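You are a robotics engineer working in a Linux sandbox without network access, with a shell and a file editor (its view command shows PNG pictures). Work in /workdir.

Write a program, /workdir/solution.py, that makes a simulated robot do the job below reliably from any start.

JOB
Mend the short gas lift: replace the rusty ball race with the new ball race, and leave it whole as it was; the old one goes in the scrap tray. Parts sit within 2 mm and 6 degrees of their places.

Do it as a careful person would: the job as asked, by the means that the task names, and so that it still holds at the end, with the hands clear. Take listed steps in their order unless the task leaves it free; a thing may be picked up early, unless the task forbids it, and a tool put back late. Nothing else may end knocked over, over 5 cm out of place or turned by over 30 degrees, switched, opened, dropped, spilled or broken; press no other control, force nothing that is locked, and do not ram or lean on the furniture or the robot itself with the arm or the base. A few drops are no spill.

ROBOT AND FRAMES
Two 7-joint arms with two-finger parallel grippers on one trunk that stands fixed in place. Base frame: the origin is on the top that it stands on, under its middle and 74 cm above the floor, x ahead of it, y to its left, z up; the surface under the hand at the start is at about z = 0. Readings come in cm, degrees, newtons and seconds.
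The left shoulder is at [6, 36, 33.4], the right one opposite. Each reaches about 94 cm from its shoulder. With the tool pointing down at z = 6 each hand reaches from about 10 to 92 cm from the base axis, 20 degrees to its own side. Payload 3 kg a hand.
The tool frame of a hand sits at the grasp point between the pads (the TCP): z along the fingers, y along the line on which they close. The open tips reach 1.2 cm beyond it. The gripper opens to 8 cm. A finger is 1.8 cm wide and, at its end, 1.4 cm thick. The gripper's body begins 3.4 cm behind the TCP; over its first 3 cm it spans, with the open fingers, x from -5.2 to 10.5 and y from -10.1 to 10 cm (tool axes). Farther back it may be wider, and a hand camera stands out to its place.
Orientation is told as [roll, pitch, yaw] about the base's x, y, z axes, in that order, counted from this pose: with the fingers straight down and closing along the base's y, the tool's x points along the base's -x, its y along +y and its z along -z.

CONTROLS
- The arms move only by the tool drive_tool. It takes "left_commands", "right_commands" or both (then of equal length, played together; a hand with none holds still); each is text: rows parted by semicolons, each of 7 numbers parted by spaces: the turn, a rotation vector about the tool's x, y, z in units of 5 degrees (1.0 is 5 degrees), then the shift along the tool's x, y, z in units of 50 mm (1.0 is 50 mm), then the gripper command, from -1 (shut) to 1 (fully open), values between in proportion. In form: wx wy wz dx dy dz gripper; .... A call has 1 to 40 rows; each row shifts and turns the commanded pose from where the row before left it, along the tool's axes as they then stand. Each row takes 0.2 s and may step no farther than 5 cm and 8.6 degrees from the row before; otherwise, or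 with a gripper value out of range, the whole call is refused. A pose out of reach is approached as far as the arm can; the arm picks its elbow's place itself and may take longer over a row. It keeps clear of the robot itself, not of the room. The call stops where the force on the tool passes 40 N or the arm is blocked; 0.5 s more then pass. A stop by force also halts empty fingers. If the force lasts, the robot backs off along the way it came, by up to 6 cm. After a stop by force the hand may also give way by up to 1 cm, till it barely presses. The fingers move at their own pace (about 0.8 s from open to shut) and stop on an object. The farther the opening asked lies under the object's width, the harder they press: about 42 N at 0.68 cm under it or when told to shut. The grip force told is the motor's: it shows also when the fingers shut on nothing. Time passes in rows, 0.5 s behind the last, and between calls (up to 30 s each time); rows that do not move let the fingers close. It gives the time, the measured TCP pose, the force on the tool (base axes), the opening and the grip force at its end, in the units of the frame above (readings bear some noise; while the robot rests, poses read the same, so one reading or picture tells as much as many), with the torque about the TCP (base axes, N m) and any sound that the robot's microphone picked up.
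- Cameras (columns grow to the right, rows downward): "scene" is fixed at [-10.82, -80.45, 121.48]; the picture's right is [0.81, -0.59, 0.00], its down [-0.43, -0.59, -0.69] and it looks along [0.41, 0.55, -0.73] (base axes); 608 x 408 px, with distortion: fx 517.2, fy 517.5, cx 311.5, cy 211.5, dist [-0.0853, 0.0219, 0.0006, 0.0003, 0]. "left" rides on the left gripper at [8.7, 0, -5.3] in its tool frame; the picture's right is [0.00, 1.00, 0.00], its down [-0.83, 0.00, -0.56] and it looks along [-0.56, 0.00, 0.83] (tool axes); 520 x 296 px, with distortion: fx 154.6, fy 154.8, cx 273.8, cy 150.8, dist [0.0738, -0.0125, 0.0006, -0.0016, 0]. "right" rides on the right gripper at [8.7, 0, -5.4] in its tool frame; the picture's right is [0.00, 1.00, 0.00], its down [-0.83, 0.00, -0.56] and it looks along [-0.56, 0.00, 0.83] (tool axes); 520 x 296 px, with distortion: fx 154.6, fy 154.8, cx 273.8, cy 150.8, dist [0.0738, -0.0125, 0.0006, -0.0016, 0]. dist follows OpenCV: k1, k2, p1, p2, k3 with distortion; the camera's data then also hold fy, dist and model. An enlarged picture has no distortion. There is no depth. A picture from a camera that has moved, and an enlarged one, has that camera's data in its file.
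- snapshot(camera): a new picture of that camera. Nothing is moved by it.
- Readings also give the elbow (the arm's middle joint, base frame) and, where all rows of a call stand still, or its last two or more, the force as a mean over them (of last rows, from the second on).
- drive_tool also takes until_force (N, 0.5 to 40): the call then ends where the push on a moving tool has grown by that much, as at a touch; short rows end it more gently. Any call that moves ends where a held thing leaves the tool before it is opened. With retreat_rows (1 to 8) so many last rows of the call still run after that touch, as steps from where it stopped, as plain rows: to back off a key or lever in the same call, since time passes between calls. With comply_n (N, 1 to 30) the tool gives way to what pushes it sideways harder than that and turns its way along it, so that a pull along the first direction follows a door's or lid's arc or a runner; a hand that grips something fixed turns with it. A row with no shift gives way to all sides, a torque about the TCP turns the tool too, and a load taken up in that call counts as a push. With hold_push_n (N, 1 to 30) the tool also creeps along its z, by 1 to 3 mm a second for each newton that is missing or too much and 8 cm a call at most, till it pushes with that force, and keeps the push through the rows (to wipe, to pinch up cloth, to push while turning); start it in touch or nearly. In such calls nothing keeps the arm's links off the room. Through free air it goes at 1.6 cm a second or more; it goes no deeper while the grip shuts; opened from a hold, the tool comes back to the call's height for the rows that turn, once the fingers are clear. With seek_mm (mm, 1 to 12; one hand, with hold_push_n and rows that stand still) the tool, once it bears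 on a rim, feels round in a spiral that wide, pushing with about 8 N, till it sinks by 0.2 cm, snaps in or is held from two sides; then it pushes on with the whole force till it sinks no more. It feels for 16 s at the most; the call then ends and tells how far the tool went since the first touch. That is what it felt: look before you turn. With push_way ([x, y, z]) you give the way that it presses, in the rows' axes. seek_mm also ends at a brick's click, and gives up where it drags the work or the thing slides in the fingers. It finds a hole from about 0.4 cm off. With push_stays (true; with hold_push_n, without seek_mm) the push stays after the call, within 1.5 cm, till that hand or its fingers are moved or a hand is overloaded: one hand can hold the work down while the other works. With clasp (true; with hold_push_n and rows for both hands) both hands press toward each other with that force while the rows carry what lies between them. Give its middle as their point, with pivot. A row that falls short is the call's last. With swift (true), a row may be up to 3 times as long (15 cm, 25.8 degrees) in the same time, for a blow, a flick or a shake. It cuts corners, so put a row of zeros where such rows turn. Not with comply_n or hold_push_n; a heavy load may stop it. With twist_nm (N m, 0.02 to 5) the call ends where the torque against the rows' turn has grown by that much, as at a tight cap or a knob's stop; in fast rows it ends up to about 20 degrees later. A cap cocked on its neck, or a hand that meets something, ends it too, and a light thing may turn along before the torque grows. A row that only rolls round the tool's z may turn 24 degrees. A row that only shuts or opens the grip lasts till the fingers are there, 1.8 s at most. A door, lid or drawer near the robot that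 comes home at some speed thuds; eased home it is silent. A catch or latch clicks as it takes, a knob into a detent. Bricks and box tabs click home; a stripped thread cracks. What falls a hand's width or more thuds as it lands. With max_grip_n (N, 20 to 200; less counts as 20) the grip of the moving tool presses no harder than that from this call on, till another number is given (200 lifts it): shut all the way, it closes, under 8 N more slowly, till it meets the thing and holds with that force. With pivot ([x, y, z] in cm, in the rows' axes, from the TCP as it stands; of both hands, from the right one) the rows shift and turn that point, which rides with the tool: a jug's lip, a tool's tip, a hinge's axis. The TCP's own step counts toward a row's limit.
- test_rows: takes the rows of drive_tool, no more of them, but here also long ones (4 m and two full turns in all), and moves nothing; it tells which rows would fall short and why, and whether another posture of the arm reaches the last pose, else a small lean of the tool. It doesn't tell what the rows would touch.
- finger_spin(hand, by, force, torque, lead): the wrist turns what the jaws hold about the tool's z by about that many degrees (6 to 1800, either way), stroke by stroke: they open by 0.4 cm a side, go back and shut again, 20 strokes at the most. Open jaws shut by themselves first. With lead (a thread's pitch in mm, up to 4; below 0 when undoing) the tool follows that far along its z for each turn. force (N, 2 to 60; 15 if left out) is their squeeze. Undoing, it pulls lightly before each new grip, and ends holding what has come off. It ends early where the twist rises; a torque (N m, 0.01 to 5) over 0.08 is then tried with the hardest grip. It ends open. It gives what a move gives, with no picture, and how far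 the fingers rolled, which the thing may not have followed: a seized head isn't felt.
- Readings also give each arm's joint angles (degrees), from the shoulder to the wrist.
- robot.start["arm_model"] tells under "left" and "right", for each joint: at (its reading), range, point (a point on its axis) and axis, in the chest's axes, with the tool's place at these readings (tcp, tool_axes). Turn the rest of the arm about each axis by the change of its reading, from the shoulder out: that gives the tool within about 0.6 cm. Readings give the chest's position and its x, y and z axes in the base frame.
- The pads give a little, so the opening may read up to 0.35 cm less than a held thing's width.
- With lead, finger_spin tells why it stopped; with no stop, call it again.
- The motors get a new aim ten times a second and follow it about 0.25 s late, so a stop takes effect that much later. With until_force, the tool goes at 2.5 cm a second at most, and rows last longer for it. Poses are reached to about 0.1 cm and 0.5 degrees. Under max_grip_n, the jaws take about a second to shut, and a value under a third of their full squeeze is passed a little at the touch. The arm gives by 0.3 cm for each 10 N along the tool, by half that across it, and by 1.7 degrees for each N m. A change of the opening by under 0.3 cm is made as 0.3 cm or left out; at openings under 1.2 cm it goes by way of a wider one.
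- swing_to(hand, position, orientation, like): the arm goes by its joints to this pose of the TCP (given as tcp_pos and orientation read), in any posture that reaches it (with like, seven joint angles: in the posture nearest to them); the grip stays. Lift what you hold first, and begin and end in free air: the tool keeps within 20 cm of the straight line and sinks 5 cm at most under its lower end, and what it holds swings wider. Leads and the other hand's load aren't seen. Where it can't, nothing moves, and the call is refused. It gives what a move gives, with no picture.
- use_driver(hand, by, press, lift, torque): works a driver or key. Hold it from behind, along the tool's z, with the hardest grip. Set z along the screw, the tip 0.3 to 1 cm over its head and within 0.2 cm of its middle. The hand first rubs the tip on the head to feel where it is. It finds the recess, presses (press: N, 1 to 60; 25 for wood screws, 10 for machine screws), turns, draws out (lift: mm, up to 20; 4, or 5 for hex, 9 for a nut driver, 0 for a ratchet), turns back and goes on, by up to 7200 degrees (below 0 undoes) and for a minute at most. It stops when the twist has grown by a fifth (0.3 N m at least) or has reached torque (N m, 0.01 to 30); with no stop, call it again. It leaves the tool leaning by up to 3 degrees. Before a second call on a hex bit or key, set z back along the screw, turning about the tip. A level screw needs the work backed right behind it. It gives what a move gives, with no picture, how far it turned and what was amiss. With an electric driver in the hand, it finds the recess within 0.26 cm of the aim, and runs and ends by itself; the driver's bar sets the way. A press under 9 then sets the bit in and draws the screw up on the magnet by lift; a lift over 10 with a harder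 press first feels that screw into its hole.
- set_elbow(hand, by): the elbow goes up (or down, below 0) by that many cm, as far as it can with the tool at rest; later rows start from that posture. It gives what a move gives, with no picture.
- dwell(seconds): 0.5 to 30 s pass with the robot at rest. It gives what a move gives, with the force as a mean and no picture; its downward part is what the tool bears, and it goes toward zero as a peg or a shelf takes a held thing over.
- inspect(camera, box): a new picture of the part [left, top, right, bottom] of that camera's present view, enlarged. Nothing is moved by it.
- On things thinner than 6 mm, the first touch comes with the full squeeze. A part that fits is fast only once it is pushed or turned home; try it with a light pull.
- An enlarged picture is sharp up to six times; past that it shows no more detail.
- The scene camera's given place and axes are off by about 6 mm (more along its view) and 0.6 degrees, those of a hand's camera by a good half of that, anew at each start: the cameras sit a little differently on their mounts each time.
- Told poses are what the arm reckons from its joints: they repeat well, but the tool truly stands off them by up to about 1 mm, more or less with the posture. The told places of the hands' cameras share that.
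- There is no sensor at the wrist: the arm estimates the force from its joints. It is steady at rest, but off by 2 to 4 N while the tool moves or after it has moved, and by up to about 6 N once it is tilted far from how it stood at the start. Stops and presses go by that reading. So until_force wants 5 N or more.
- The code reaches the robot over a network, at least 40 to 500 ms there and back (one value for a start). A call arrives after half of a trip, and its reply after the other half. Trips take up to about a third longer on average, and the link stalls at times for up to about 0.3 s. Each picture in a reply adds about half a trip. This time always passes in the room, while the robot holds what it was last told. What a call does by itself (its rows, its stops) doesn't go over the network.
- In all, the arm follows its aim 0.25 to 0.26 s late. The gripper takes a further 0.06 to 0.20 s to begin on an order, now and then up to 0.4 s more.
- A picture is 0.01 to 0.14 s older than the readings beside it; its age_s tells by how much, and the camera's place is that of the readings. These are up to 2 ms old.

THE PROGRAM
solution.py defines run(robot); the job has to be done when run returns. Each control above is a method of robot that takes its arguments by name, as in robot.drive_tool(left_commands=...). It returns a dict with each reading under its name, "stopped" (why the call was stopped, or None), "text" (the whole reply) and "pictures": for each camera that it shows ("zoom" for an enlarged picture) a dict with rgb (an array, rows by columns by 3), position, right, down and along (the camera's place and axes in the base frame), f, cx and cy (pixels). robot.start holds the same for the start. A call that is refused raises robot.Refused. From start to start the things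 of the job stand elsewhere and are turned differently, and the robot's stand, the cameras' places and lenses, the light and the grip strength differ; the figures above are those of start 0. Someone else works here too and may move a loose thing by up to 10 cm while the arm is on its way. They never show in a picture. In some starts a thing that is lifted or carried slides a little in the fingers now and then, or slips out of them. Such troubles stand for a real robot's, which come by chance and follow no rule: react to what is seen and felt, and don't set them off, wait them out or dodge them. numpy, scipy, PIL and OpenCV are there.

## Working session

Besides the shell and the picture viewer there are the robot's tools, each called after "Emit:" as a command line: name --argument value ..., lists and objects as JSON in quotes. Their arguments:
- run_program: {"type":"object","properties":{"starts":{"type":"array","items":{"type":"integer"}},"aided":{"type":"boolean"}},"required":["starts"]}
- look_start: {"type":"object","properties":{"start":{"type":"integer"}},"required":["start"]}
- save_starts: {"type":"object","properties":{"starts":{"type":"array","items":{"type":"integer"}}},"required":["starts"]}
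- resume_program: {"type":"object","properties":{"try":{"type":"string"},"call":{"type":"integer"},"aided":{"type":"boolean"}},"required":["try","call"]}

Start 0 reads:
time: 0.0
left_tcp_pos: [57.1, 1.42, 43.27]
left_orientation: [0.0, 0.1, 0.1]
left_wrist_force: [0.0, 0.0, 0.0]
left_moment: [0.0, 0.0, 0.0]
left_grip_width: 7.99
left_grip_force: 0.1
left_joint angles: [34.0, 10.1, 0.1, 90.7, 0.0, 79.3, 34.2]
left_elbow: [17.29, 28.3, 63.1]
right_tcp_pos: [38.2, -45.35, 45.56]
right_orientation: [0.0, 0.0, 0.0]
right_wrist_force: [0.0, 0.0, 0.0]
right_moment: [0.0, 0.0, 0.0]
right_grip_width: 7.99
right_grip_force: 0.1
right_joint angles: [-11.7, -40.9, -3.3, 137.7, -2.2, 83.1, -13.9]
right_elbow: [-8.28, -33.51, 62.69]
chest position: [-0.02, 0.0, 33.39]
chest axes: [[1.0, 0.0004, 0.0], [-0.0004, 1.0, 0.0], [0.0, 0.0, 1.0]]
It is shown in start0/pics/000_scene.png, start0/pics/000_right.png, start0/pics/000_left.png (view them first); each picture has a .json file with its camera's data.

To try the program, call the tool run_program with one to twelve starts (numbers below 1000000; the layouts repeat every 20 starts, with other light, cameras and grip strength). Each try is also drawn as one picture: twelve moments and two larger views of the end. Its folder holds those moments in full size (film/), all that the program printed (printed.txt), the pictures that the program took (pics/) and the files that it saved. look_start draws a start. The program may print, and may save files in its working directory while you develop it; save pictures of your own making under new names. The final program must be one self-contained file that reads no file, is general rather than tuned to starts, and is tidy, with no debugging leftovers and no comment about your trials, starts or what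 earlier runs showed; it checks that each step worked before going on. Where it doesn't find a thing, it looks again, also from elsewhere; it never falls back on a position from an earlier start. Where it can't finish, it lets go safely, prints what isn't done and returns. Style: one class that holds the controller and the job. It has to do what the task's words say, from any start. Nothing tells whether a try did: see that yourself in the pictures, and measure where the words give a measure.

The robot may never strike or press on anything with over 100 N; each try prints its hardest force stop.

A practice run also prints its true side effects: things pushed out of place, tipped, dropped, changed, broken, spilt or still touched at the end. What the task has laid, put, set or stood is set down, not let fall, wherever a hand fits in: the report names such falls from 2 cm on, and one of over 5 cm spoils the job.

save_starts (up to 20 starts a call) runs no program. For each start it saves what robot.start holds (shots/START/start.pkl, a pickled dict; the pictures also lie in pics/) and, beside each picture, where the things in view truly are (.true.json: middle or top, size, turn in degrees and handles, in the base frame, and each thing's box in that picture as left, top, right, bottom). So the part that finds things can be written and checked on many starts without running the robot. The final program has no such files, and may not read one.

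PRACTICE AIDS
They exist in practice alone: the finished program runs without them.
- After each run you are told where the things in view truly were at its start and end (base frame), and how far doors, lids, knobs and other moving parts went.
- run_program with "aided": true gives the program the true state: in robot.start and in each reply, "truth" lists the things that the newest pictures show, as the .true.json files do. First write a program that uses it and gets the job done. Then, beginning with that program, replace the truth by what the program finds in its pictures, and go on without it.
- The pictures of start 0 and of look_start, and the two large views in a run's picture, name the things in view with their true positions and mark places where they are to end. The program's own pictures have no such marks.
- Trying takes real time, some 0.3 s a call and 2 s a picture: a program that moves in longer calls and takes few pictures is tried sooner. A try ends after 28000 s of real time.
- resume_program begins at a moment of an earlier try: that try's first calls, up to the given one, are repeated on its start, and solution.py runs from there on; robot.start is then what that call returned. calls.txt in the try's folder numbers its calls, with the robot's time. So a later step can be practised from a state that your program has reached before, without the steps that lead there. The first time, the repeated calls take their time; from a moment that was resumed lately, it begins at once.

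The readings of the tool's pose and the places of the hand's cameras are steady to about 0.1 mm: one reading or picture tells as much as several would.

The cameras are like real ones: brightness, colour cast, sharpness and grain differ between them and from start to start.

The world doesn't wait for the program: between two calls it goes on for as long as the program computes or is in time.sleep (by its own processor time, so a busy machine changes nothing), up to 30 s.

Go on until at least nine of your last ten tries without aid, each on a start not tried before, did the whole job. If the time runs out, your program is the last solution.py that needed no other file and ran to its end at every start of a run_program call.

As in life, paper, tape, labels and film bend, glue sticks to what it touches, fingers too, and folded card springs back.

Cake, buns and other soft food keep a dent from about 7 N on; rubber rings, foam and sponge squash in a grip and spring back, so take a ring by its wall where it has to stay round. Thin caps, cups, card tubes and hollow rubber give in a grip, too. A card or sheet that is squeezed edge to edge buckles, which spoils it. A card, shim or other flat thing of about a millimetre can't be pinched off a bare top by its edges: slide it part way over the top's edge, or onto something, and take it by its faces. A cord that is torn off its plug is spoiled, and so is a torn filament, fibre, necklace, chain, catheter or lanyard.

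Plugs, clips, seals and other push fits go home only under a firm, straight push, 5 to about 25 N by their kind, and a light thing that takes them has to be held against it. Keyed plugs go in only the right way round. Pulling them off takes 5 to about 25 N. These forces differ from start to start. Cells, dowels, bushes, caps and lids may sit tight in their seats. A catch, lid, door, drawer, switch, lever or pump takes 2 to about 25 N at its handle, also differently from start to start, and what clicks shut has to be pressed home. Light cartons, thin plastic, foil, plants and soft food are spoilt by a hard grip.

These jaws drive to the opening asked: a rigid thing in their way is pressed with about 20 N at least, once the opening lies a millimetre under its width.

```bash
cd /workdir; ls -laR . | head -50; cat start0/pics/*.json; nproc; free -g; python3 -V; pip list 2>/dev/null
```

```text
.:
total 16
drwxr-xr-x  4 agent agent 4096 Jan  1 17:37 .
drwxr-xr-x 22 root  root  4096 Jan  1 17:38 ..
drwxr-xr-x  2 agent agent 4096 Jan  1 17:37 pics
drwxr-xr-x  3 agent agent 4096 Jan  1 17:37 start0

./pics:
total 8
drwxr-xr-x 2 agent agent 4096 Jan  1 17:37 .
drwxr-xr-x 4 agent agent 4096 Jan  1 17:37 ..

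./start0:
total 12
drwxr-xr-x 3 agent agent 4096 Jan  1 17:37 .
drwxr-xr-x 4 agent agent 4096 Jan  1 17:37 ..
drwxr-xr-x 2 agent agent 4096 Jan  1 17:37 pics

./start0/pics:
total 772
drwxr-xr-x 2 agent agent   4096 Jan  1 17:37 .
drwxr-xr-x 3 agent agent   4096 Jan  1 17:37 ..
-rw-r--r-- 1 agent agent    269 Jan  1  1970 000_left.json
-rw-r--r-- 1 agent agent 167143 Jan  1  1970 000_left.png
-rw-r--r-- 1 agent agent    270 Jan  1  1970 000_right.json
-rw-r--r-- 1 agent agent 236253 Jan  1  1970 000_right.png
-rw-r--r-- 1 agent agent    274 Jan  1  1970 000_scene.json
-rw-r--r-- 1 agent agent 361983 Jan  1  1970 000_scene.png
{"position": [48.43, 1.44, 48.64], "right": [-0.0017, 1.0, 0.0011], "down": [0.8278, 0.0008, 0.5611], "along": [0.5611, 0.0018, -0.8278], "f": 154.6, "cx": 273.8, "cy": 150.8, "fy": 154.8, "dist": [0.0738, -0.0125, 0.0006, -0.0016, 0], "model": "radial", "age_s": 0.05}{"position": [29.58, -45.44, 50.92], "right": [-0.0001, 1.0, 0.001], "down": [0.827, -0.0004, 0.5622], "along": [0.5622, 0.0008, -0.827], "f": 154.6, "cx": 273.8, "cy": 150.8, "fy": 154.8, "dist": [0.0738, -0.0125, 0.0006, -0.0016, 0], "model": "radial", "age_s": 0.048}{"position": [-10.82, -80.45, 121.48], "right": [0.8054, -0.5928, 0.0], "down": [-0.4313, -0.586, -0.686], "along": [0.4066, 0.5524, -0.7276], "f": 517.2, "cx": 311.5, "cy": 211.5, "fy": 517.5, "dist": [-0.0853, 0.0219, 0.0006, 0.0003, 0], "model": "radial", "age_s": 0.098}2
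               total        used        free      shared  buff/cache   available
Mem:               3           0           3           0           0           3
Swap:              0           0           0
Python 3.13.15
```

View /workdir/start0/pics/000_scene.png

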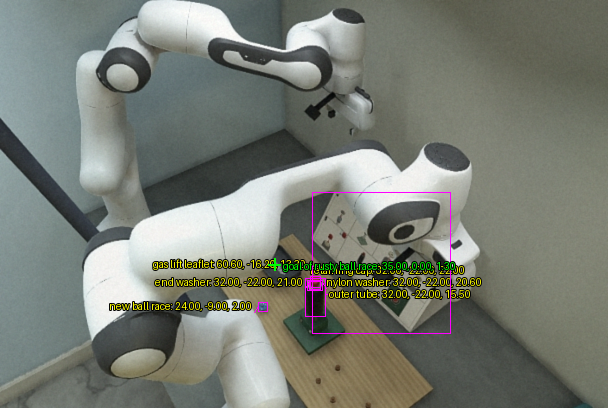

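View /workdir/start0/pics/000_left.png

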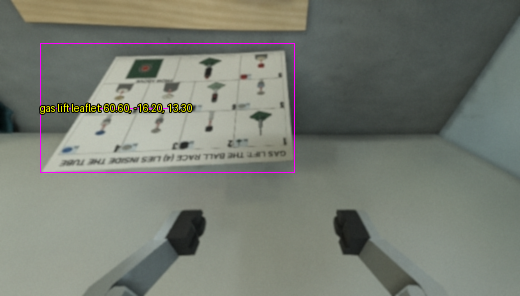

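View /workdir/start0/pics/000_right.png

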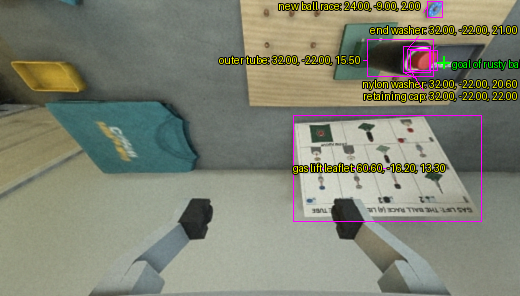

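Emit:
save_starts --starts '[0,1,2,3,4,5,6,7,8,9,10,11,12,13,14,15,16,17,18,19]'

```text
shots/0: start.pkl, pics/000_scene.true.json, pics/000_right.true.json, pics/000_left.true.json
shots/1: start.pkl, pics/000_scene.true.json, pics/000_right.true.json, pics/000_left.true.json
shots/2: start.pkl, pics/000_scene.true.json, pics/000_right.true.json, pics/000_left.true.json
shots/3: start.pkl, pics/000_scene.true.json, pics/000_right.true.json, pics/000_left.true.json
shots/4: start.pkl, pics/000_scene.true.json, pics/000_right.true.json, pics/000_left.true.json
shots/5: start.pkl, pics/000_scene.true.json, pics/000_right.true.json, pics/000_left.true.json
shots/6: start.pkl, pics/000_scene.true.json, pics/000_right.true.json, pics/000_left.true.json
shots/7: start.pkl, pics/000_scene.true.json, pics/000_right.true.json, pics/000_left.true.json
shots/8: start.pkl, pics/000_scene.true.json, pics/000_right.true.json, pics/000_left.true.json
shots/9: start.pkl, pics/000_scene.true.json, pics/000_right.true.json, pics/000_left.true.json
shots/10: start.pkl, pics/000_scene.true.json, pics/000_right.true.json, pics/000_left.true.json
shots/11: start.pkl, pics/000_scene.true.json, pics/000_right.true.json, pics/000_left.true.json
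shots/12: start.pkl, pics/000_scene.true.json, pics/000_right.true.json, pics/000_left.true.json
shots/13: start.pkl, pics/000_scene.true.json, pics/000_right.true.json, pics/000_left.true.json
shots/14: start.pkl, pics/000_scene.true.json, pics/000_right.true.json, pics/000_left.true.json
shots/15: start.pkl, pics/000_scene.true.json, pics/000_right.true.json, pics/000_left.true.json
shots/16: start.pkl, pics/000_scene.true.json, pics/000_right.true.json, pics/000_left.true.json
shots/17: start.pkl, pics/000_scene.true.json, pics/000_right.true.json, pics/000_left.true.json
shots/18: start.pkl, pics/000_scene.true.json, pics/000_right.true.json, pics/000_left.true.json
shots/19: start.pkl, pics/000_scene.true.json, pics/000_right.true.json, pics/000_left.true.json
```

```bash
cd /workdir; ls shots/0/pics; cat shots/0/pics/*.true.json; python3 -c "
import pickle
d=pickle.load(open('shots/0/start.pkl','rb'))
for k,v in d.items():
    if k=='pictures':
        for c,p in v.items(): print(c,{a:(b if a!='rgb' else b.shape) for a,b in p.items()})
    else: print(k,repr(v))
"; python3 -c "
import cv2,scipy,numpy,PIL; print(cv2.__version__,scipy.__version__,numpy.__version__,PIL.__version__)
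import matplotlib"
```

```text
000_left.json
000_left.png
000_left.true.json
000_right.json
000_right.png
000_right.true.json
000_scene.json
000_scene.png
000_scene.true.json
{"time_s": 0.0, "things": [{"name": "new ball race", "centre": [24.0, -9.0, 2.0], "size": [2.5, 2.5, 0.5], "yaw": -90.0, "tilt": 0, "foot_top_z": [1.7, 2.2]}, {"name": "outer tube", "centre": [32.0, -22.0, 15.5], "size": [5.0, 5.0, 10.0], "yaw": -90.0, "tilt": 0, "foot_top_z": [10.5, 20.5]}, {"name": "nylon washer", "centre": [32.0, -22.0, 20.6], "size": [3.4, 3.4, 0.3], "yaw": -90.0, "tilt": 0, "foot_top_z": [20.5, 20.8]}, {"name": "end washer", "centre": [32.0, -22.0, 21.0], "size": [2.8, 2.8, 0.4], "yaw": -90.0, "tilt": 0, "foot_top_z": [20.8, 21.2]}, {"name": "retaining cap", "centre": [32.0, -22.0, 22.0], "size": [2.4, 2.4, 1.5], "yaw": -90.0, "tilt": 0, "foot_top_z": [21.3, 22.8]}, {"name": "lift scrap", "top": [35.0, 0.0, 1.3], "size": [11.4, 8.4], "yaw": -90.0}, {"name": "gas lift leaflet", "centre": [60.6, -16.2, 13.3], "size": [42.0, 19.3, 26.5], "yaw": -87.0, "tilt": 0, "foot_top_z": [0.0, 26.5], "box": [40, 43, 294, 172]}]}{"time_s": 0.0, "things": [{"name": "new ball race", "centre": [24.0, -9.0, 2.0], "size": [2.5, 2.5, 0.5], "yaw": -90.0, "tilt": 0, "foot_top_z": [1.7, 2.2], "box": [427, 1, 442, 17]}, {"name": "outer tube", "centre": [32.0, -22.0, 15.5], "size": [5.0, 5.0, 10.0], "yaw": -90.0, "tilt": 0, "foot_top_z": [10.5, 20.5], "box": [367, 39, 433, 76]}, {"name": "nylon washer", "centre": [32.0, -22.0, 20.6], "size": [3.4, 3.4, 0.3], "yaw": -90.0, "tilt": 0, "foot_top_z": [20.5, 20.8], "box": [403, 46, 430, 72]}, {"name": "end washer", "centre": [32.0, -22.0, 21.0], "size": [2.8, 2.8, 0.4], "yaw": -90.0, "tilt": 0, "foot_top_z": [20.8, 21.2], "box": [407, 49, 429, 70]}, {"name":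 "retaining cap", "centre": [32.0, -22.0, 22.0], "size": [2.4, 2.4, 1.5], "yaw": -90.0, "tilt": 0, "foot_top_z": [21.3, 22.8], "box": [410, 50, 437, 70]}, {"name": "lift scrap", "top": [35.0, 0.0, 1.3], "size": [11.4, 8.4], "yaw": -90.0}, {"name": "gas lift leaflet", "centre": [60.6, -16.2, 13.3], "size": [42.0, 19.3, 26.5], "yaw": -87.0, "tilt": 0, "foot_top_z": [0.0, 26.5], "box": [293, 115, 481, 221]}]}{"time_s": 0.0, "things": [{"name": "new ball race", "centre": [24.0, -9.0, 2.0], "size": [2.5, 2.5, 0.5], "yaw": -90.0, "tilt": 0, "foot_top_z": [1.7, 2.2], "box": [258, 302, 267, 311]}, {"name": "outer tube", "centre": [32.0, -22.0, 15.5], "size": [5.0, 5.0, 10.0], "yaw": -90.0, "tilt": 0, "foot_top_z": [10.5, 20.5], "box": [305, 278, 325, 316]}, {"name": "nylon washer", "centre": [32.0, -22.0, 20.6], "size": [3.4, 3.4, 0.3], "yaw": -90.0, "tilt": 0, "foot_top_z": [20.5, 20.8], "box": [307, 280, 322, 290]}, {"name": "end washer", "centre": [32.0, -22.0, 21.0], "size": [2.8, 2.8, 0.4], "yaw": -90.0, "tilt": 0, "foot_top_z": [20.8, 21.2], "box": [309, 281, 320, 289]}, {"name": "retaining cap", "centre": [32.0, -22.0, 22.0], "size": [2.4, 2.4, 1.5], "yaw": -90.0, "tilt": 0, "foot_top_z": [21.3, 22.8], "box": [310, 276, 320, 287]}, {"name": "lift scrap", "top": [35.0, 0.0, 1.3], "size": [11.4, 8.4], "yaw": -90.0}, {"name": "gas lift leaflet", "centre": [60.6, -16.2, 13.3], "size": [42.0, 19.3, 26.5], "yaw": -87.0, "tilt": 0, "foot_top_z": [0.0, 26.5], "box": [312, 192, 450, 333]}]}stopped None
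text 'time: 0.0\nleft_tcp_pos: [57.1, 1.42, 43.27]\nleft_orientation: [0.0, 0.1, 0.1]\nleft_wrist_force: [0.0, 0.0, 0.0]\nleft_moment: [0.0, 0.0, 0.0]\nleft_grip_width: 7.99\nleft_grip_force: 0.1\nleft_joint angles: [34.0, 10.1, 0.1, 90.7, 0.0, 79.3, 34.2]\nleft_elbow: [17.29, 28.3, 63.1]\nright_tcp_pos: [38.2, -45.35, 45.56]\nright_orientation: [0.0, 0.0, 0.0]\nright_wrist_force: [0.0, 0.0, 0.0]\nright_moment: [0.0, 0.0, 0.0]\nright_grip_width: 7.99\nright_grip_force: 0.1\nright_joint angles: [-11.7, -40.9, -3.3, 137.7, -2.2, 83.1, -13.9]\nright_elbow: [-8.28, -33.51, 62.69]\nchest position: [-0.02, 0.0, 33.39]\nchest axes: [[1.0, 0.0004, 0.0], [-0.0004, 1.0, 0.0], [0.0, 0.0, 1.0]]'
time 0.0
left_tcp_pos [57.1, 1.42, 43.27]
left_orientation [0.0, 0.1, 0.1]
left_wrist_force [0.0, 0.0, 0.0]
left_moment [0.0, 0.0, 0.0]
left_grip_width 7.99
left_grip_force 0.1
left_joint angles [34.0, 10.1, 0.1, 90.7, 0.0, 79.3, 34.2]
left_elbow [17.29, 28.3, 63.1]
right_tcp_pos [38.2, -45.35, 45.56]
right_orientation [0.0, 0.0, 0.0]
right_wrist_force [0.0, 0.0, 0.0]
right_moment [0.0, 0.0, 0.0]
right_grip_width 7.99
right_grip_force 0.1
right_joint angles [-11.7, -40.9, -3.3, 137.7, -2.2, 83.1, -13.9]
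right_elbow [-8.28, -33.51, 62.69]
chest position [-0.02, 0.0, 33.39]
chest axes [[1.0, 0.0004, 0.0], [-0.0004, 1.0, 0.0], [0.0, 0.0, 1.0]]
scene {'position': array([-10.82, -80.45, 121.48]), 'right': array([ 0.8054, -0.5928,  0.    ]), 'down': array([-0.4313, -0.586 , -0.686 ]), 'along': array([ 0.4066,  0.5524, -0.7276]), 'f': 517.2, 'cx': 311.5, 'cy': 211.5, 'fy': 517.5, 'dist': array([-0.0853,  0.0219,  0.0006,  0.0003,  0.    ]), 'model': 'radial', 'age_s': 0.098, 'rgb': (408, 608, 3)}
right {'position': array([ 29.58, -45.44,  50.92]), 'right': array([-1.e-04,  1.e+00,  1.e-03]), 'down': array([ 8.270e-01, -4.000e-04,  5.622e-01]), 'along': array([ 5.622e-01,  8.000e-04, -8.270e-01]), 'f': 154.6, 'cx': 273.8, 'cy': 150.8, 'fy': 154.8, 'dist': array([ 0.0738, -0.0125,  0.0006, -0.0016,  0.    ]), 'model': 'radial', 'age_s': 0.048, 'rgb': (296, 520, 3)}
left {'position': array([48.43,  1.44, 48.64]), 'right': array([-0.0017,  1.    ,  0.0011]), 'down': array([8.278e-01, 8.000e-04, 5.611e-01]), 'along': array([ 0.5611,  0.0018, -0.8278]), 'f': 154.6, 'cx': 273.8, 'cy': 150.8, 'fy': 154.8, 'dist': array([ 0.0738, -0.0125,  0.0006, -0.0016,  0.    ]), 'model': 'radial', 'age_s': 0.05, 'rgb': (296, 520, 3)}
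arm_model {'left': {'at': [34.0, 10.11, 0.12, 90.69, -0.02, 79.27, 34.25], 'range': [[-164.0, 164.0], [-99.0, 99.0], [-164.0, 164.0], [6.0, 174.0], [-164.0, 164.0], [-33.0, 179.0], [-209.0, 119.0]], 'point': [[6.0, 36.0, 0.0], [6.0, 36.0, 0.0], [10.6, 32.9, 31.11], [17.32, 28.34, 29.66], [49.83, 6.31, 30.57], [49.83, 6.31, 30.57], [57.1, 1.38, 19.86]], 'axis': [[0.0, 0.0, -1.0], [0.5593, 0.829, 0.0], [-0.1456, 0.0982, -0.9845], [0.561, 0.8278, -0.0004], [-0.8131, 0.5512, 0.1874], [0.5611, 0.8278, -0.0001], [0.001, -0.0005, 1.0]], 'slides': [False, False, False, False, False, False, False], 'tcp': [57.09, 1.38, 9.86], 'tool_axes': [[-1.0, -0.0021, 0.001], [-0.0021, 1.0, 0.0005], [-0.001, 0.0005, -1.0]]}, 'right': {'at': [-11.7, -40.91, -3.3, 137.72, -2.17, 83.12, -13.94], 'range': [[-164.0, 164.0], [-99.0, 99.0], [-164.0, 164.0], [6.0, 174.0], [-164.0, 164.0], [-33.0, 179.0], [-209.0, 119.0]], 'point': [[6.0, -36.0, 0.0], [6.0, -36.0, 0.0], [-14.26, -31.8, 23.89], [-8.26, -33.53, 29.28], [29.62, -43.26, 32.88], [29.62, -43.26, 32.88], [38.17, -45.37, 22.19]], 'axis': [[0.0, 0.0, 1.0], [0.2028, 0.9792, 0.0], [-0.6412, 0.1328, 0.7558], [0.2451, 0.9688, 0.0377], [0.9636, -0.2391, -0.1193], [0.2409, 0.9706, 0.0002], [0.0006, 0.0001, -1.0]], 'slides': [False, False, False, False, False, False, False], 'tcp': [38.17, -45.37, 12.19], 'tool_axes': [[-1.0, -0.0001, -0.0006], [-0.0001, 1.0, 0.0001], [0.0006, 0.0001, -1.0]]}}
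4.12.0 1.16.1 2.3.5 12.3.0Traceback (most recent call last):
  File "<string>", line 3, in <module>
    import matplotlib
ModuleNotFoundError: No module named 'matplotlib'
```

```bash
cd /workdir; python3 -c "
import json,glob
for s in range(20):
    seen={}
    for c in ['scene','left','right']:
        d=json.load(open(f'shots/{s}/pics/000_{c}.true.json'))
        L=d if isinstance(d,list) else d.get('things',d)
        for t in L:
            seen.setdefault(t['name'],t)
    print(s)
    for n,t in seen.items(): print('   ',{k:v for k,v in t.items() if k!='box'})
"
```

```text
0
    {'name': 'new ball race', 'centre': [24.0, -9.0, 2.0], 'size': [2.5, 2.5, 0.5], 'yaw': -90.0, 'tilt': 0, 'foot_top_z': [1.7, 2.2]}
    {'name': 'outer tube', 'centre': [32.0, -22.0, 15.5], 'size': [5.0, 5.0, 10.0], 'yaw': -90.0, 'tilt': 0, 'foot_top_z': [10.5, 20.5]}
    {'name': 'nylon washer', 'centre': [32.0, -22.0, 20.6], 'size': [3.4, 3.4, 0.3], 'yaw': -90.0, 'tilt': 0, 'foot_top_z': [20.5, 20.8]}
    {'name': 'end washer', 'centre': [32.0, -22.0, 21.0], 'size': [2.8, 2.8, 0.4], 'yaw': -90.0, 'tilt': 0, 'foot_top_z': [20.8, 21.2]}
    {'name': 'retaining cap', 'centre': [32.0, -22.0, 22.0], 'size': [2.4, 2.4, 1.5], 'yaw': -90.0, 'tilt': 0, 'foot_top_z': [21.3, 22.8]}
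    {'name': 'lift scrap', 'top': [35.0, 0.0, 1.3], 'size': [11.4, 8.4], 'yaw': -90.0}
    {'name': 'gas lift leaflet', 'centre': [60.6, -16.2, 13.3], 'size': [42.0, 19.3, 26.5], 'yaw': -87.0, 'tilt': 0, 'foot_top_z': [0.0, 26.5]}
1
    {'name': 'new ball race', 'centre': [24.0, -9.0, 2.0], 'size': [2.5, 2.5, 0.5], 'yaw': -90.0, 'tilt': 0, 'foot_top_z': [1.7, 2.2]}
    {'name': 'outer tube', 'centre': [32.0, -22.0, 15.5], 'size': [5.0, 5.0, 10.0], 'yaw': -90.0, 'tilt': 0, 'foot_top_z': [10.5, 20.5]}
    {'name': 'nylon washer', 'centre': [32.0, -22.0, 20.6], 'size': [3.4, 3.4, 0.3], 'yaw': -90.0, 'tilt': 0, 'foot_top_z': [20.5, 20.8]}
    {'name': 'end washer', 'centre': [32.0, -22.0, 21.0], 'size': [2.8, 2.8, 0.4], 'yaw': -90.0, 'tilt': 0, 'foot_top_z': [20.8, 21.2]}
    {'name': 'retaining cap', 'centre': [32.0, -22.0, 22.0], 'size': [2.4, 2.4, 1.5], 'yaw': -90.0, 'tilt': 0, 'foot_top_z': [21.3, 22.8]}
    {'name': 'lift scrap', 'top': [35.0, 0.0, 1.3], 'size': [11.4, 8.4], 'yaw': -90.0}
    {'name': 'gas lift leaflet', 'centre': [59.5, -26.7, 13.3], 'size': [42.0, 19.3, 26.5], 'yaw': -86.0, 'tilt': 0, 'foot_top_z': [0.0, 26.5]}
    {'name': 'scrap tray', 'centre': [35.0, 0.0, 2.2], 'size': [12.0, 9.0, 2.5], 'yaw': -90.0, 'tilt': 0, 'foot_top_z': [0.9, 3.4]}
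2
    {'name': 'new ball race', 'centre': [24.0, -9.0, 2.0], 'size': [2.5, 2.5, 0.5], 'yaw': -90.0, 'tilt': 0, 'foot_top_z': [1.7, 2.2]}
    {'name': 'outer tube', 'centre': [32.0, -22.0, 15.5], 'size': [5.0, 5.0, 10.0], 'yaw': -90.0, 'tilt': 0, 'foot_top_z': [10.5, 20.5]}
    {'name': 'nylon washer', 'centre': [32.0, -22.0, 20.6], 'size': [3.4, 3.4, 0.3], 'yaw': -90.0, 'tilt': 0, 'foot_top_z': [20.5, 20.8]}
    {'name': 'end washer', 'centre': [32.0, -22.0, 21.0], 'size': [2.8, 2.8, 0.4], 'yaw': -90.0, 'tilt': 0, 'foot_top_z': [20.8, 21.2]}
    {'name': 'retaining cap', 'centre': [32.0, -22.0, 22.0], 'size': [2.4, 2.4, 1.5], 'yaw': -90.0, 'tilt': 0, 'foot_top_z': [21.3, 22.8]}
    {'name': 'lift scrap', 'top': [35.0, 0.0, 1.3], 'size': [11.4, 8.4], 'yaw': -90.0}
3
    {'name': 'new ball race', 'centre': [24.0, -9.0, 2.0], 'size': [2.5, 2.5, 0.5], 'yaw': -90.0, 'tilt': 0, 'foot_top_z': [1.7, 2.2]}
    {'name': 'outer tube', 'centre': [32.0, -22.0, 15.5], 'size': [5.0, 5.0, 10.0], 'yaw': -90.0, 'tilt': 0, 'foot_top_z': [10.5, 20.5]}
    {'name': 'nylon washer', 'centre': [32.0, -22.0, 20.6], 'size': [3.4, 3.4, 0.3], 'yaw': -90.0, 'tilt': 0, 'foot_top_z': [20.5, 20.8]}
    {'name': 'end washer', 'centre': [32.0, -22.0, 21.0], 'size': [2.8, 2.8, 0.4], 'yaw': -90.0, 'tilt': 0, 'foot_top_z': [20.8, 21.2]}
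    {'name': 'retaining cap', 'centre': [32.0, -22.0, 22.0], 'size': [2.4, 2.4, 1.5], 'yaw': -90.0, 'tilt': 0, 'foot_top_z': [21.3, 22.8]}
    {'name': 'lift scrap', 'top': [35.0, 0.0, 1.3], 'size': [11.4, 8.4], 'yaw': -90.0}
4
    {'name': 'new ball race', 'centre': [24.0, -9.0, 2.0], 'size': [2.5, 2.5, 0.5], 'yaw': -90.0, 'tilt': 0, 'foot_top_z': [1.7, 2.2]}
    {'name': 'outer tube', 'centre': [32.0, -22.0, 15.5], 'size': [5.0, 5.0, 10.0], 'yaw': -90.0, 'tilt': 0, 'foot_top_z': [10.5, 20.5]}
    {'name': 'nylon washer', 'centre': [32.0, -22.0, 20.6], 'size': [3.4, 3.4, 0.3], 'yaw': -90.0, 'tilt': 0, 'foot_top_z': [20.5, 20.8]}
    {'name': 'end washer', 'centre': [32.0, -22.0, 21.0], 'size': [2.8, 2.8, 0.4], 'yaw': -90.0, 'tilt': 0, 'foot_top_z': [20.8, 21.2]}
    {'name': 'retaining cap', 'centre': [32.0, -22.0, 22.0], 'size': [2.4, 2.4, 1.5], 'yaw': -90.0, 'tilt': 0, 'foot_top_z': [21.3, 22.8]}
    {'name': 'lift scrap', 'top': [35.0, 0.0, 1.3], 'size': [11.4, 8.4], 'yaw': -90.0}
    {'name': 'gas lift leaflet', 'centre': [59.9, -16.9, 13.3], 'size': [42.0, 19.3, 26.5], 'yaw': -96.0, 'tilt': 0, 'foot_top_z': [0.0, 26.5]}
    {'name': 'scrap tray', 'centre': [35.0, 0.0, 2.2], 'size': [12.0, 9.0, 2.5], 'yaw': -90.0, 'tilt': 0, 'foot_top_z': [0.9, 3.4]}
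5
    {'name': 'new ball race', 'centre': [24.0, -4.0, 2.0], 'size': [2.5, 2.5, 0.5], 'yaw': -90.0, 'tilt': 0, 'foot_top_z': [1.7, 2.2]}
    {'name': 'outer tube', 'centre': [32.0, -17.0, 15.5], 'size': [5.0, 5.0, 10.0], 'yaw': -90.0, 'tilt': 0, 'foot_top_z': [10.5, 20.5]}
    {'name': 'nylon washer', 'centre': [32.0, -17.0, 20.6], 'size': [3.4, 3.4, 0.3], 'yaw': -90.0, 'tilt': 0, 'foot_top_z': [20.5, 20.8]}
    {'name': 'end washer', 'centre': [32.0, -17.0, 21.0], 'size': [2.8, 2.8, 0.4], 'yaw': -90.0, 'tilt': 0, 'foot_top_z': [20.8, 21.2]}
    {'name': 'retaining cap', 'centre': [32.0, -17.0, 22.0], 'size': [2.4, 2.4, 1.5], 'yaw': -90.0, 'tilt': 0, 'foot_top_z': [21.3, 22.8]}
    {'name': 'lift scrap', 'top': [35.0, 5.0, 1.3], 'size': [11.4, 8.4], 'yaw': -90.0}
    {'name': 'gas lift leaflet', 'centre': [58.9, -12.1, 13.3], 'size': [42.0, 19.3, 26.5], 'yaw': -92.0, 'tilt': 0, 'foot_top_z': [0.0, 26.5]}
6
    {'name': 'new ball race', 'centre': [24.0, -9.0, 2.0], 'size': [2.5, 2.5, 0.5], 'yaw': -90.0, 'tilt': 0, 'foot_top_z': [1.7, 2.2]}
    {'name': 'outer tube', 'centre': [32.0, -22.0, 15.5], 'size': [5.0, 5.0, 10.0], 'yaw': -90.0, 'tilt': 0, 'foot_top_z': [10.5, 20.5]}
    {'name': 'nylon washer', 'centre': [32.0, -22.0, 20.6], 'size': [3.4, 3.4, 0.3], 'yaw': -90.0, 'tilt': 0, 'foot_top_z': [20.5, 20.8]}
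    {'name': 'end washer', 'centre': [32.0, -22.0, 21.0], 'size': [2.8, 2.8, 0.4], 'yaw': -90.0, 'tilt': 0, 'foot_top_z': [20.8, 21.2]}
    {'name': 'retaining cap', 'centre': [32.0, -22.0, 22.0], 'size': [2.4, 2.4, 1.5], 'yaw': -90.0, 'tilt': 0, 'foot_top_z': [21.3, 22.8]}
    {'name': 'lift scrap', 'top': [35.0, 0.0, 1.3], 'size': [11.4, 8.4], 'yaw': -90.0}
    {'name': 'gas lift leaflet', 'centre': [59.5, -24.6, 13.3], 'size': [42.0, 19.3, 26.5], 'yaw': -95.0, 'tilt': 0, 'foot_top_z': [0.0, 26.5]}
7
    {'name': 'new ball race', 'centre': [24.0, -4.0, 2.0], 'size': [2.5, 2.5, 0.5], 'yaw': -90.0, 'tilt': 0, 'foot_top_z': [1.7, 2.2]}
    {'name': 'outer tube', 'centre': [32.0, -17.0, 15.5], 'size': [5.0, 5.0, 10.0], 'yaw': -90.0, 'tilt': 0, 'foot_top_z': [10.5, 20.5]}
    {'name': 'nylon washer', 'centre': [32.0, -17.0, 20.6], 'size': [3.4, 3.4, 0.3], 'yaw': -90.0, 'tilt': 0, 'foot_top_z': [20.5, 20.8]}
    {'name': 'end washer', 'centre': [32.0, -17.0, 21.0], 'size': [2.8, 2.8, 0.4], 'yaw': -90.0, 'tilt': 0, 'foot_top_z': [20.8, 21.2]}
    {'name': 'retaining cap', 'centre': [32.0, -17.0, 22.0], 'size': [2.4, 2.4, 1.5], 'yaw': -90.0, 'tilt': 0, 'foot_top_z': [21.3, 22.8]}
    {'name': 'lift scrap', 'top': [35.0, 5.0, 1.3], 'size': [11.4, 8.4], 'yaw': -90.0}
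    {'name': 'gas lift leaflet', 'centre': [57.9, -27.4, 13.3], 'size': [42.0, 19.3, 26.5], 'yaw': -89.0, 'tilt': 0, 'foot_top_z': [0.0, 26.5]}
    {'name': 'scrap tray', 'centre': [35.0, 5.0, 2.2], 'size': [12.0, 9.0, 2.5], 'yaw': -90.0, 'tilt': 0, 'foot_top_z': [0.9, 3.4]}
8
    {'name': 'new ball race', 'centre': [24.0, -9.0, 2.0], 'size': [2.5, 2.5, 0.5], 'yaw': -90.0, 'tilt': 0, 'foot_top_z': [1.7, 2.2]}
    {'name': 'outer tube', 'centre': [32.0, -22.0, 15.5], 'size': [5.0, 5.0, 10.0], 'yaw': -90.0, 'tilt': 0, 'foot_top_z': [10.5, 20.5]}
    {'name': 'nylon washer', 'centre': [32.0, -22.0, 20.6], 'size': [3.4, 3.4, 0.3], 'yaw': -90.0, 'tilt': 0, 'foot_top_z': [20.5, 20.8]}
    {'name': 'end washer', 'centre': [32.0, -22.0, 21.0], 'size': [2.8, 2.8, 0.4], 'yaw': -90.0, 'tilt': 0, 'foot_top_z': [20.8, 21.2]}
    {'name': 'retaining cap', 'centre': [32.0, -22.0, 22.0], 'size': [2.4, 2.4, 1.5], 'yaw': -90.0, 'tilt': 0, 'foot_top_z': [21.3, 22.8]}
    {'name': 'lift scrap', 'top': [26.8, 0.0, 1.3], 'size': [11.4, 8.4], 'yaw': -8.0}
9
    {'name': 'new ball race', 'centre': [24.0, -9.0, 2.0], 'size': [2.5, 2.5, 0.5], 'yaw': -90.0, 'tilt': 0, 'foot_top_z': [1.7, 2.2]}
    {'name': 'outer tube', 'centre': [32.0, -22.0, 15.5], 'size': [5.0, 5.0, 10.0], 'yaw': -90.0, 'tilt': 0, 'foot_top_z': [10.5, 20.5]}
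    {'name': 'nylon washer', 'centre': [32.0, -22.0, 20.6], 'size': [3.4, 3.4, 0.3], 'yaw': -90.0, 'tilt': 0, 'foot_top_z': [20.5, 20.8]}
    {'name': 'end washer', 'centre': [32.0, -22.0, 21.0], 'size': [2.8, 2.8, 0.4], 'yaw': -90.0, 'tilt': 0, 'foot_top_z': [20.8, 21.2]}
    {'name': 'retaining cap', 'centre': [32.0, -22.0, 22.0], 'size': [2.4, 2.4, 1.5], 'yaw': -90.0, 'tilt': 0, 'foot_top_z': [21.3, 22.8]}
    {'name': 'lift scrap', 'top': [35.0, 0.0, 1.3], 'size': [11.4, 8.4], 'yaw': -90.0}
    {'name': 'gas lift leaflet', 'centre': [60.1, -31.1, 13.3], 'size': [42.0, 19.3, 26.5], 'yaw': -91.0, 'tilt': 0, 'foot_top_z': [0.0, 26.5]}
    {'name': 'scrap tray', 'centre': [35.0, 0.0, 2.2], 'size': [12.0, 9.0, 2.5], 'yaw': -90.0, 'tilt': 0, 'foot_top_z': [0.9, 3.4]}
10
    {'name': 'new ball race', 'centre': [24.0, -4.0, 2.0], 'size': [2.5, 2.5, 0.5], 'yaw': -90.0, 'tilt': 0, 'foot_top_z': [1.7, 2.2]}
    {'name': 'outer tube', 'centre': [32.0, -17.0, 15.5], 'size': [5.0, 5.0, 10.0], 'yaw': -90.0, 'tilt': 0, 'foot_top_z': [10.5, 20.5]}
    {'name': 'nylon washer', 'centre': [32.0, -17.0, 20.6], 'size': [3.4, 3.4, 0.3], 'yaw': -90.0, 'tilt': 0, 'foot_top_z': [20.5, 20.8]}
    {'name': 'end washer', 'centre': [32.0, -17.0, 21.0], 'size': [2.8, 2.8, 0.4], 'yaw': -90.0, 'tilt': 0, 'foot_top_z': [20.8, 21.2]}
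    {'name': 'retaining cap', 'centre': [32.0, -17.0, 22.0], 'size': [2.4, 2.4, 1.5], 'yaw': -90.0, 'tilt': 0, 'foot_top_z': [21.3, 22.8]}
    {'name': 'lift scrap', 'top': [35.0, 5.0, 1.3], 'size': [11.4, 8.4], 'yaw': -90.0}
    {'name': 'gas lift leaflet', 'centre': [59.6, -26.4, 13.3], 'size': [42.0, 19.3, 26.5], 'yaw': -87.0, 'tilt': 0, 'foot_top_z': [0.0, 26.5]}
11
    {'name': 'new ball race', 'centre': [24.0, -9.0, 2.0], 'size': [2.5, 2.5, 0.5], 'yaw': -90.0, 'tilt': 0, 'foot_top_z': [1.7, 2.2]}
    {'name': 'outer tube', 'centre': [32.0, -22.0, 15.5], 'size': [5.0, 5.0, 10.0], 'yaw': -90.0, 'tilt': 0, 'foot_top_z': [10.5, 20.5]}
    {'name': 'nylon washer', 'centre': [32.0, -22.0, 20.6], 'size': [3.4, 3.4, 0.3], 'yaw': -90.0, 'tilt': 0, 'foot_top_z': [20.5, 20.8]}
    {'name': 'end washer', 'centre': [32.0, -22.0, 21.0], 'size': [2.8, 2.8, 0.4], 'yaw': -90.0, 'tilt': 0, 'foot_top_z': [20.8, 21.2]}
    {'name': 'retaining cap', 'centre': [32.0, -22.0, 22.0], 'size': [2.4, 2.4, 1.5], 'yaw': -90.0, 'tilt': 0, 'foot_top_z': [21.3, 22.8]}
    {'name': 'lift scrap', 'top': [35.0, 0.0, 1.3], 'size': [11.4, 8.4], 'yaw': -90.0}
12
    {'name': 'new ball race', 'centre': [24.0, -9.0, 2.0], 'size': [2.5, 2.5, 0.5], 'yaw': -90.0, 'tilt': 0, 'foot_top_z': [1.7, 2.2]}
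    {'name': 'outer tube', 'centre': [32.0, -22.0, 15.5], 'size': [5.0, 5.0, 10.0], 'yaw': -90.0, 'tilt': 0, 'foot_top_z': [10.5, 20.5]}
    {'name': 'nylon washer', 'centre': [32.0, -22.0, 20.6], 'size': [3.4, 3.4, 0.3], 'yaw': -90.0, 'tilt': 0, 'foot_top_z': [20.5, 20.8]}
    {'name': 'end washer', 'centre': [32.0, -22.0, 21.0], 'size': [2.8, 2.8, 0.4], 'yaw': -90.0, 'tilt': 0, 'foot_top_z': [20.8, 21.2]}
    {'name': 'retaining cap', 'centre': [32.0, -22.0, 22.0], 'size': [2.4, 2.4, 1.5], 'yaw': -90.0, 'tilt': 0, 'foot_top_z': [21.3, 22.8]}
    {'name': 'lift scrap', 'top': [35.0, 0.0, 1.3], 'size': [11.4, 8.4], 'yaw': -90.0}
    {'name': 'gas lift leaflet', 'centre': [60.1, -28.5, 13.3], 'size': [42.0, 19.3, 26.5], 'yaw': -94.0, 'tilt': 0, 'foot_top_z': [0.0, 26.5]}
13
    {'name': 'new ball race', 'centre': [24.0, -9.0, 2.0], 'size': [2.5, 2.5, 0.5], 'yaw': -90.0, 'tilt': 0, 'foot_top_z': [1.7, 2.2]}
    {'name': 'outer tube', 'centre': [32.0, -22.0, 15.5], 'size': [5.0, 5.0, 10.0], 'yaw': -90.0, 'tilt': 0, 'foot_top_z': [10.5, 20.5]}
    {'name': 'nylon washer', 'centre': [32.0, -22.0, 20.6], 'size': [3.4, 3.4, 0.3], 'yaw': -90.0, 'tilt': 0, 'foot_top_z': [20.5, 20.8]}
    {'name': 'end washer', 'centre': [32.0, -22.0, 21.0], 'size': [2.8, 2.8, 0.4], 'yaw': -90.0, 'tilt': 0, 'foot_top_z': [20.8, 21.2]}
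    {'name': 'retaining cap', 'centre': [32.0, -22.0, 22.0], 'size': [2.4, 2.4, 1.5], 'yaw': -90.0, 'tilt': 0, 'foot_top_z': [21.3, 22.8]}
    {'name': 'lift scrap', 'top': [35.0, 0.0, 1.3], 'size': [11.4, 8.4], 'yaw': -90.0}
    {'name': 'gas lift leaflet', 'centre': [59.3, -23.4, 13.3], 'size': [42.0, 19.3, 26.5], 'yaw': -94.0, 'tilt': 0, 'foot_top_z': [0.0, 26.5]}
    {'name': 'scrap tray', 'centre': [35.0, 0.0, 2.2], 'size': [12.0, 9.0, 2.5], 'yaw': -90.0, 'tilt': 0, 'foot_top_z': [0.9, 3.4]}
14
    {'name': 'new ball race', 'centre': [24.0, 1.0, 2.0], 'size': [2.5, 2.5, 0.5], 'yaw': -90.0, 'tilt': 0, 'foot_top_z': [1.7, 2.2]}
    {'name': 'outer tube', 'centre': [32.0, -12.0, 15.5], 'size': [5.0, 5.0, 10.0], 'yaw': -90.0, 'tilt': 0, 'foot_top_z': [10.5, 20.5]}
    {'name': 'nylon washer', 'centre': [32.0, -12.0, 20.6], 'size': [3.4, 3.4, 0.3], 'yaw': -90.0, 'tilt': 0, 'foot_top_z': [20.5, 20.8]}
    {'name': 'end washer', 'centre': [32.0, -12.0, 21.0], 'size': [2.8, 2.8, 0.4], 'yaw': -90.0, 'tilt': 0, 'foot_top_z': [20.8, 21.2]}
    {'name': 'retaining cap', 'centre': [32.0, -12.0, 22.0], 'size': [2.4, 2.4, 1.5], 'yaw': -90.0, 'tilt': 0, 'foot_top_z': [21.3, 22.8]}
    {'name': 'lift scrap', 'top': [32.9, 4.1, 1.3], 'size': [11.4, 8.4], 'yaw': -98.0}
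    {'name': 'gas lift leaflet', 'centre': [60.1, -16.7, 13.3], 'size': [42.0, 19.3, 26.5], 'yaw': -92.0, 'tilt': 0, 'foot_top_z': [0.0, 26.5]}
    {'name': 'clamped gas spring', 'centre': [32.0, -12.0, 11.6], 'size': [12.0, 12.0, 21.4], 'yaw': -90.0, 'tilt': 0, 'foot_top_z': [0.9, 22.3]}
15
    {'name': 'new ball race', 'centre': [24.0, -4.0, 2.0], 'size': [2.5, 2.5, 0.5], 'yaw': -90.0, 'tilt': 0, 'foot_top_z': [1.7, 2.2]}
    {'name': 'outer tube', 'centre': [32.0, -17.0, 15.5], 'size': [5.0, 5.0, 10.0], 'yaw': -90.0, 'tilt': 0, 'foot_top_z': [10.5, 20.5]}
    {'name': 'nylon washer', 'centre': [32.0, -17.0, 20.6], 'size': [3.4, 3.4, 0.3], 'yaw': -90.0, 'tilt': 0, 'foot_top_z': [20.5, 20.8]}
    {'name': 'end washer', 'centre': [32.0, -17.0, 21.0], 'size': [2.8, 2.8, 0.4], 'yaw': -90.0, 'tilt': 0, 'foot_top_z': [20.8, 21.2]}
    {'name': 'retaining cap', 'centre': [32.0, -17.0, 22.0], 'size': [2.4, 2.4, 1.5], 'yaw': -90.0, 'tilt': 0, 'foot_top_z': [21.3, 22.8]}
    {'name': 'lift scrap', 'top': [24.9, 5.7, 1.3], 'size': [11.4, 8.4], 'yaw': 81.0}
16
    {'name': 'new ball race', 'centre': [24.0, -9.0, 2.0], 'size': [2.5, 2.5, 0.5], 'yaw': -90.0, 'tilt': 0, 'foot_top_z': [1.7, 2.2]}
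    {'name': 'outer tube', 'centre': [32.0, -22.0, 15.5], 'size': [5.0, 5.0, 10.0], 'yaw': -90.0, 'tilt': 0, 'foot_top_z': [10.5, 20.5]}
    {'name': 'nylon washer', 'centre': [32.0, -22.0, 20.6], 'size': [3.4, 3.4, 0.3], 'yaw': -90.0, 'tilt': 0, 'foot_top_z': [20.5, 20.8]}
    {'name': 'end washer', 'centre': [32.0, -22.0, 21.0], 'size': [2.8, 2.8, 0.4], 'yaw': -90.0, 'tilt': 0, 'foot_top_z': [20.8, 21.2]}
    {'name': 'retaining cap', 'centre': [32.0, -22.0, 22.0], 'size': [2.4, 2.4, 1.5], 'yaw': -90.0, 'tilt': 0, 'foot_top_z': [21.3, 22.8]}
    {'name': 'lift scrap', 'top': [35.0, 0.0, 1.3], 'size': [11.4, 8.4], 'yaw': -90.0}
    {'name': 'gas lift leaflet', 'centre': [57.7, -17.5, 13.3], 'size': [42.0, 19.3, 26.5], 'yaw': -89.0, 'tilt': 0, 'foot_top_z': [0.0, 26.5]}
17
    {'name': 'new ball race', 'centre': [24.0, -9.0, 2.0], 'size': [2.5, 2.5, 0.5], 'yaw': -90.0, 'tilt': 0, 'foot_top_z': [1.7, 2.2]}
    {'name': 'outer tube', 'centre': [32.0, -22.0, 15.5], 'size': [5.0, 5.0, 10.0], 'yaw': -90.0, 'tilt': 0, 'foot_top_z': [10.5, 20.5]}
    {'name': 'nylon washer', 'centre': [32.0, -22.0, 20.6], 'size': [3.4, 3.4, 0.3], 'yaw': -90.0, 'tilt': 0, 'foot_top_z': [20.5, 20.8]}
    {'name': 'end washer', 'centre': [32.0, -22.0, 21.0], 'size': [2.8, 2.8, 0.4], 'yaw': -90.0, 'tilt': 0, 'foot_top_z': [20.8, 21.2]}
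    {'name': 'retaining cap', 'centre': [32.0, -22.0, 22.0], 'size': [2.4, 2.4, 1.5], 'yaw': -90.0, 'tilt': 0, 'foot_top_z': [21.3, 22.8]}
    {'name': 'lift scrap', 'top': [35.0, 0.0, 1.3], 'size': [11.4, 8.4], 'yaw': -90.0}
18
    {'name': 'new ball race', 'centre': [24.0, -9.0, 2.0], 'size': [2.5, 2.5, 0.5], 'yaw': -90.0, 'tilt': 0, 'foot_top_z': [1.7, 2.2]}
    {'name': 'outer tube', 'centre': [32.0, -22.0, 15.5], 'size': [5.0, 5.0, 10.0], 'yaw': -90.0, 'tilt': 0, 'foot_top_z': [10.5, 20.5]}
    {'name': 'nylon washer', 'centre': [32.0, -22.0, 20.6], 'size': [3.4, 3.4, 0.3], 'yaw': -90.0, 'tilt': 0, 'foot_top_z': [20.5, 20.8]}
    {'name': 'end washer', 'centre': [32.0, -22.0, 21.0], 'size': [2.8, 2.8, 0.4], 'yaw': -90.0, 'tilt': 0, 'foot_top_z': [20.8, 21.2]}
    {'name': 'retaining cap', 'centre': [32.0, -22.0, 22.0], 'size': [2.4, 2.4, 1.5], 'yaw': -90.0, 'tilt': 0, 'foot_top_z': [21.3, 22.8]}
    {'name': 'lift scrap', 'top': [35.0, 0.0, 1.3], 'size': [11.4, 8.4], 'yaw': -90.0}
    {'name': 'gas lift leaflet', 'centre': [60.0, -31.4, 13.3], 'size': [42.0, 19.3, 26.5], 'yaw': -85.0, 'tilt': 0, 'foot_top_z': [0.0, 26.5]}
19
    {'name': 'new ball race', 'centre': [24.0, -9.0, 2.0], 'size': [2.5, 2.5, 0.5], 'yaw': -90.0, 'tilt': 0, 'foot_top_z': [1.7, 2.2]}
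    {'name': 'outer tube', 'centre': [32.0, -22.0, 15.5], 'size': [5.0, 5.0, 10.0], 'yaw': -90.0, 'tilt': 0, 'foot_top_z': [10.5, 20.5]}
    {'name': 'nylon washer', 'centre': [32.0, -22.0, 20.6], 'size': [3.4, 3.4, 0.3], 'yaw': -90.0, 'tilt': 0, 'foot_top_z': [20.5, 20.8]}
    {'name': 'end washer', 'centre': [32.0, -22.0, 21.0], 'size': [2.8, 2.8, 0.4], 'yaw': -90.0, 'tilt': 0, 'foot_top_z': [20.8, 21.2]}
    {'name': 'retaining cap', 'centre': [32.0, -22.0, 22.0], 'size': [2.4, 2.4, 1.5], 'yaw': -90.0, 'tilt': 0, 'foot_top_z': [21.3, 22.8]}
    {'name': 'lift scrap', 'top': [22.2, 0.7, 1.3], 'size': [11.4, 8.4], 'yaw': 111.0}
```

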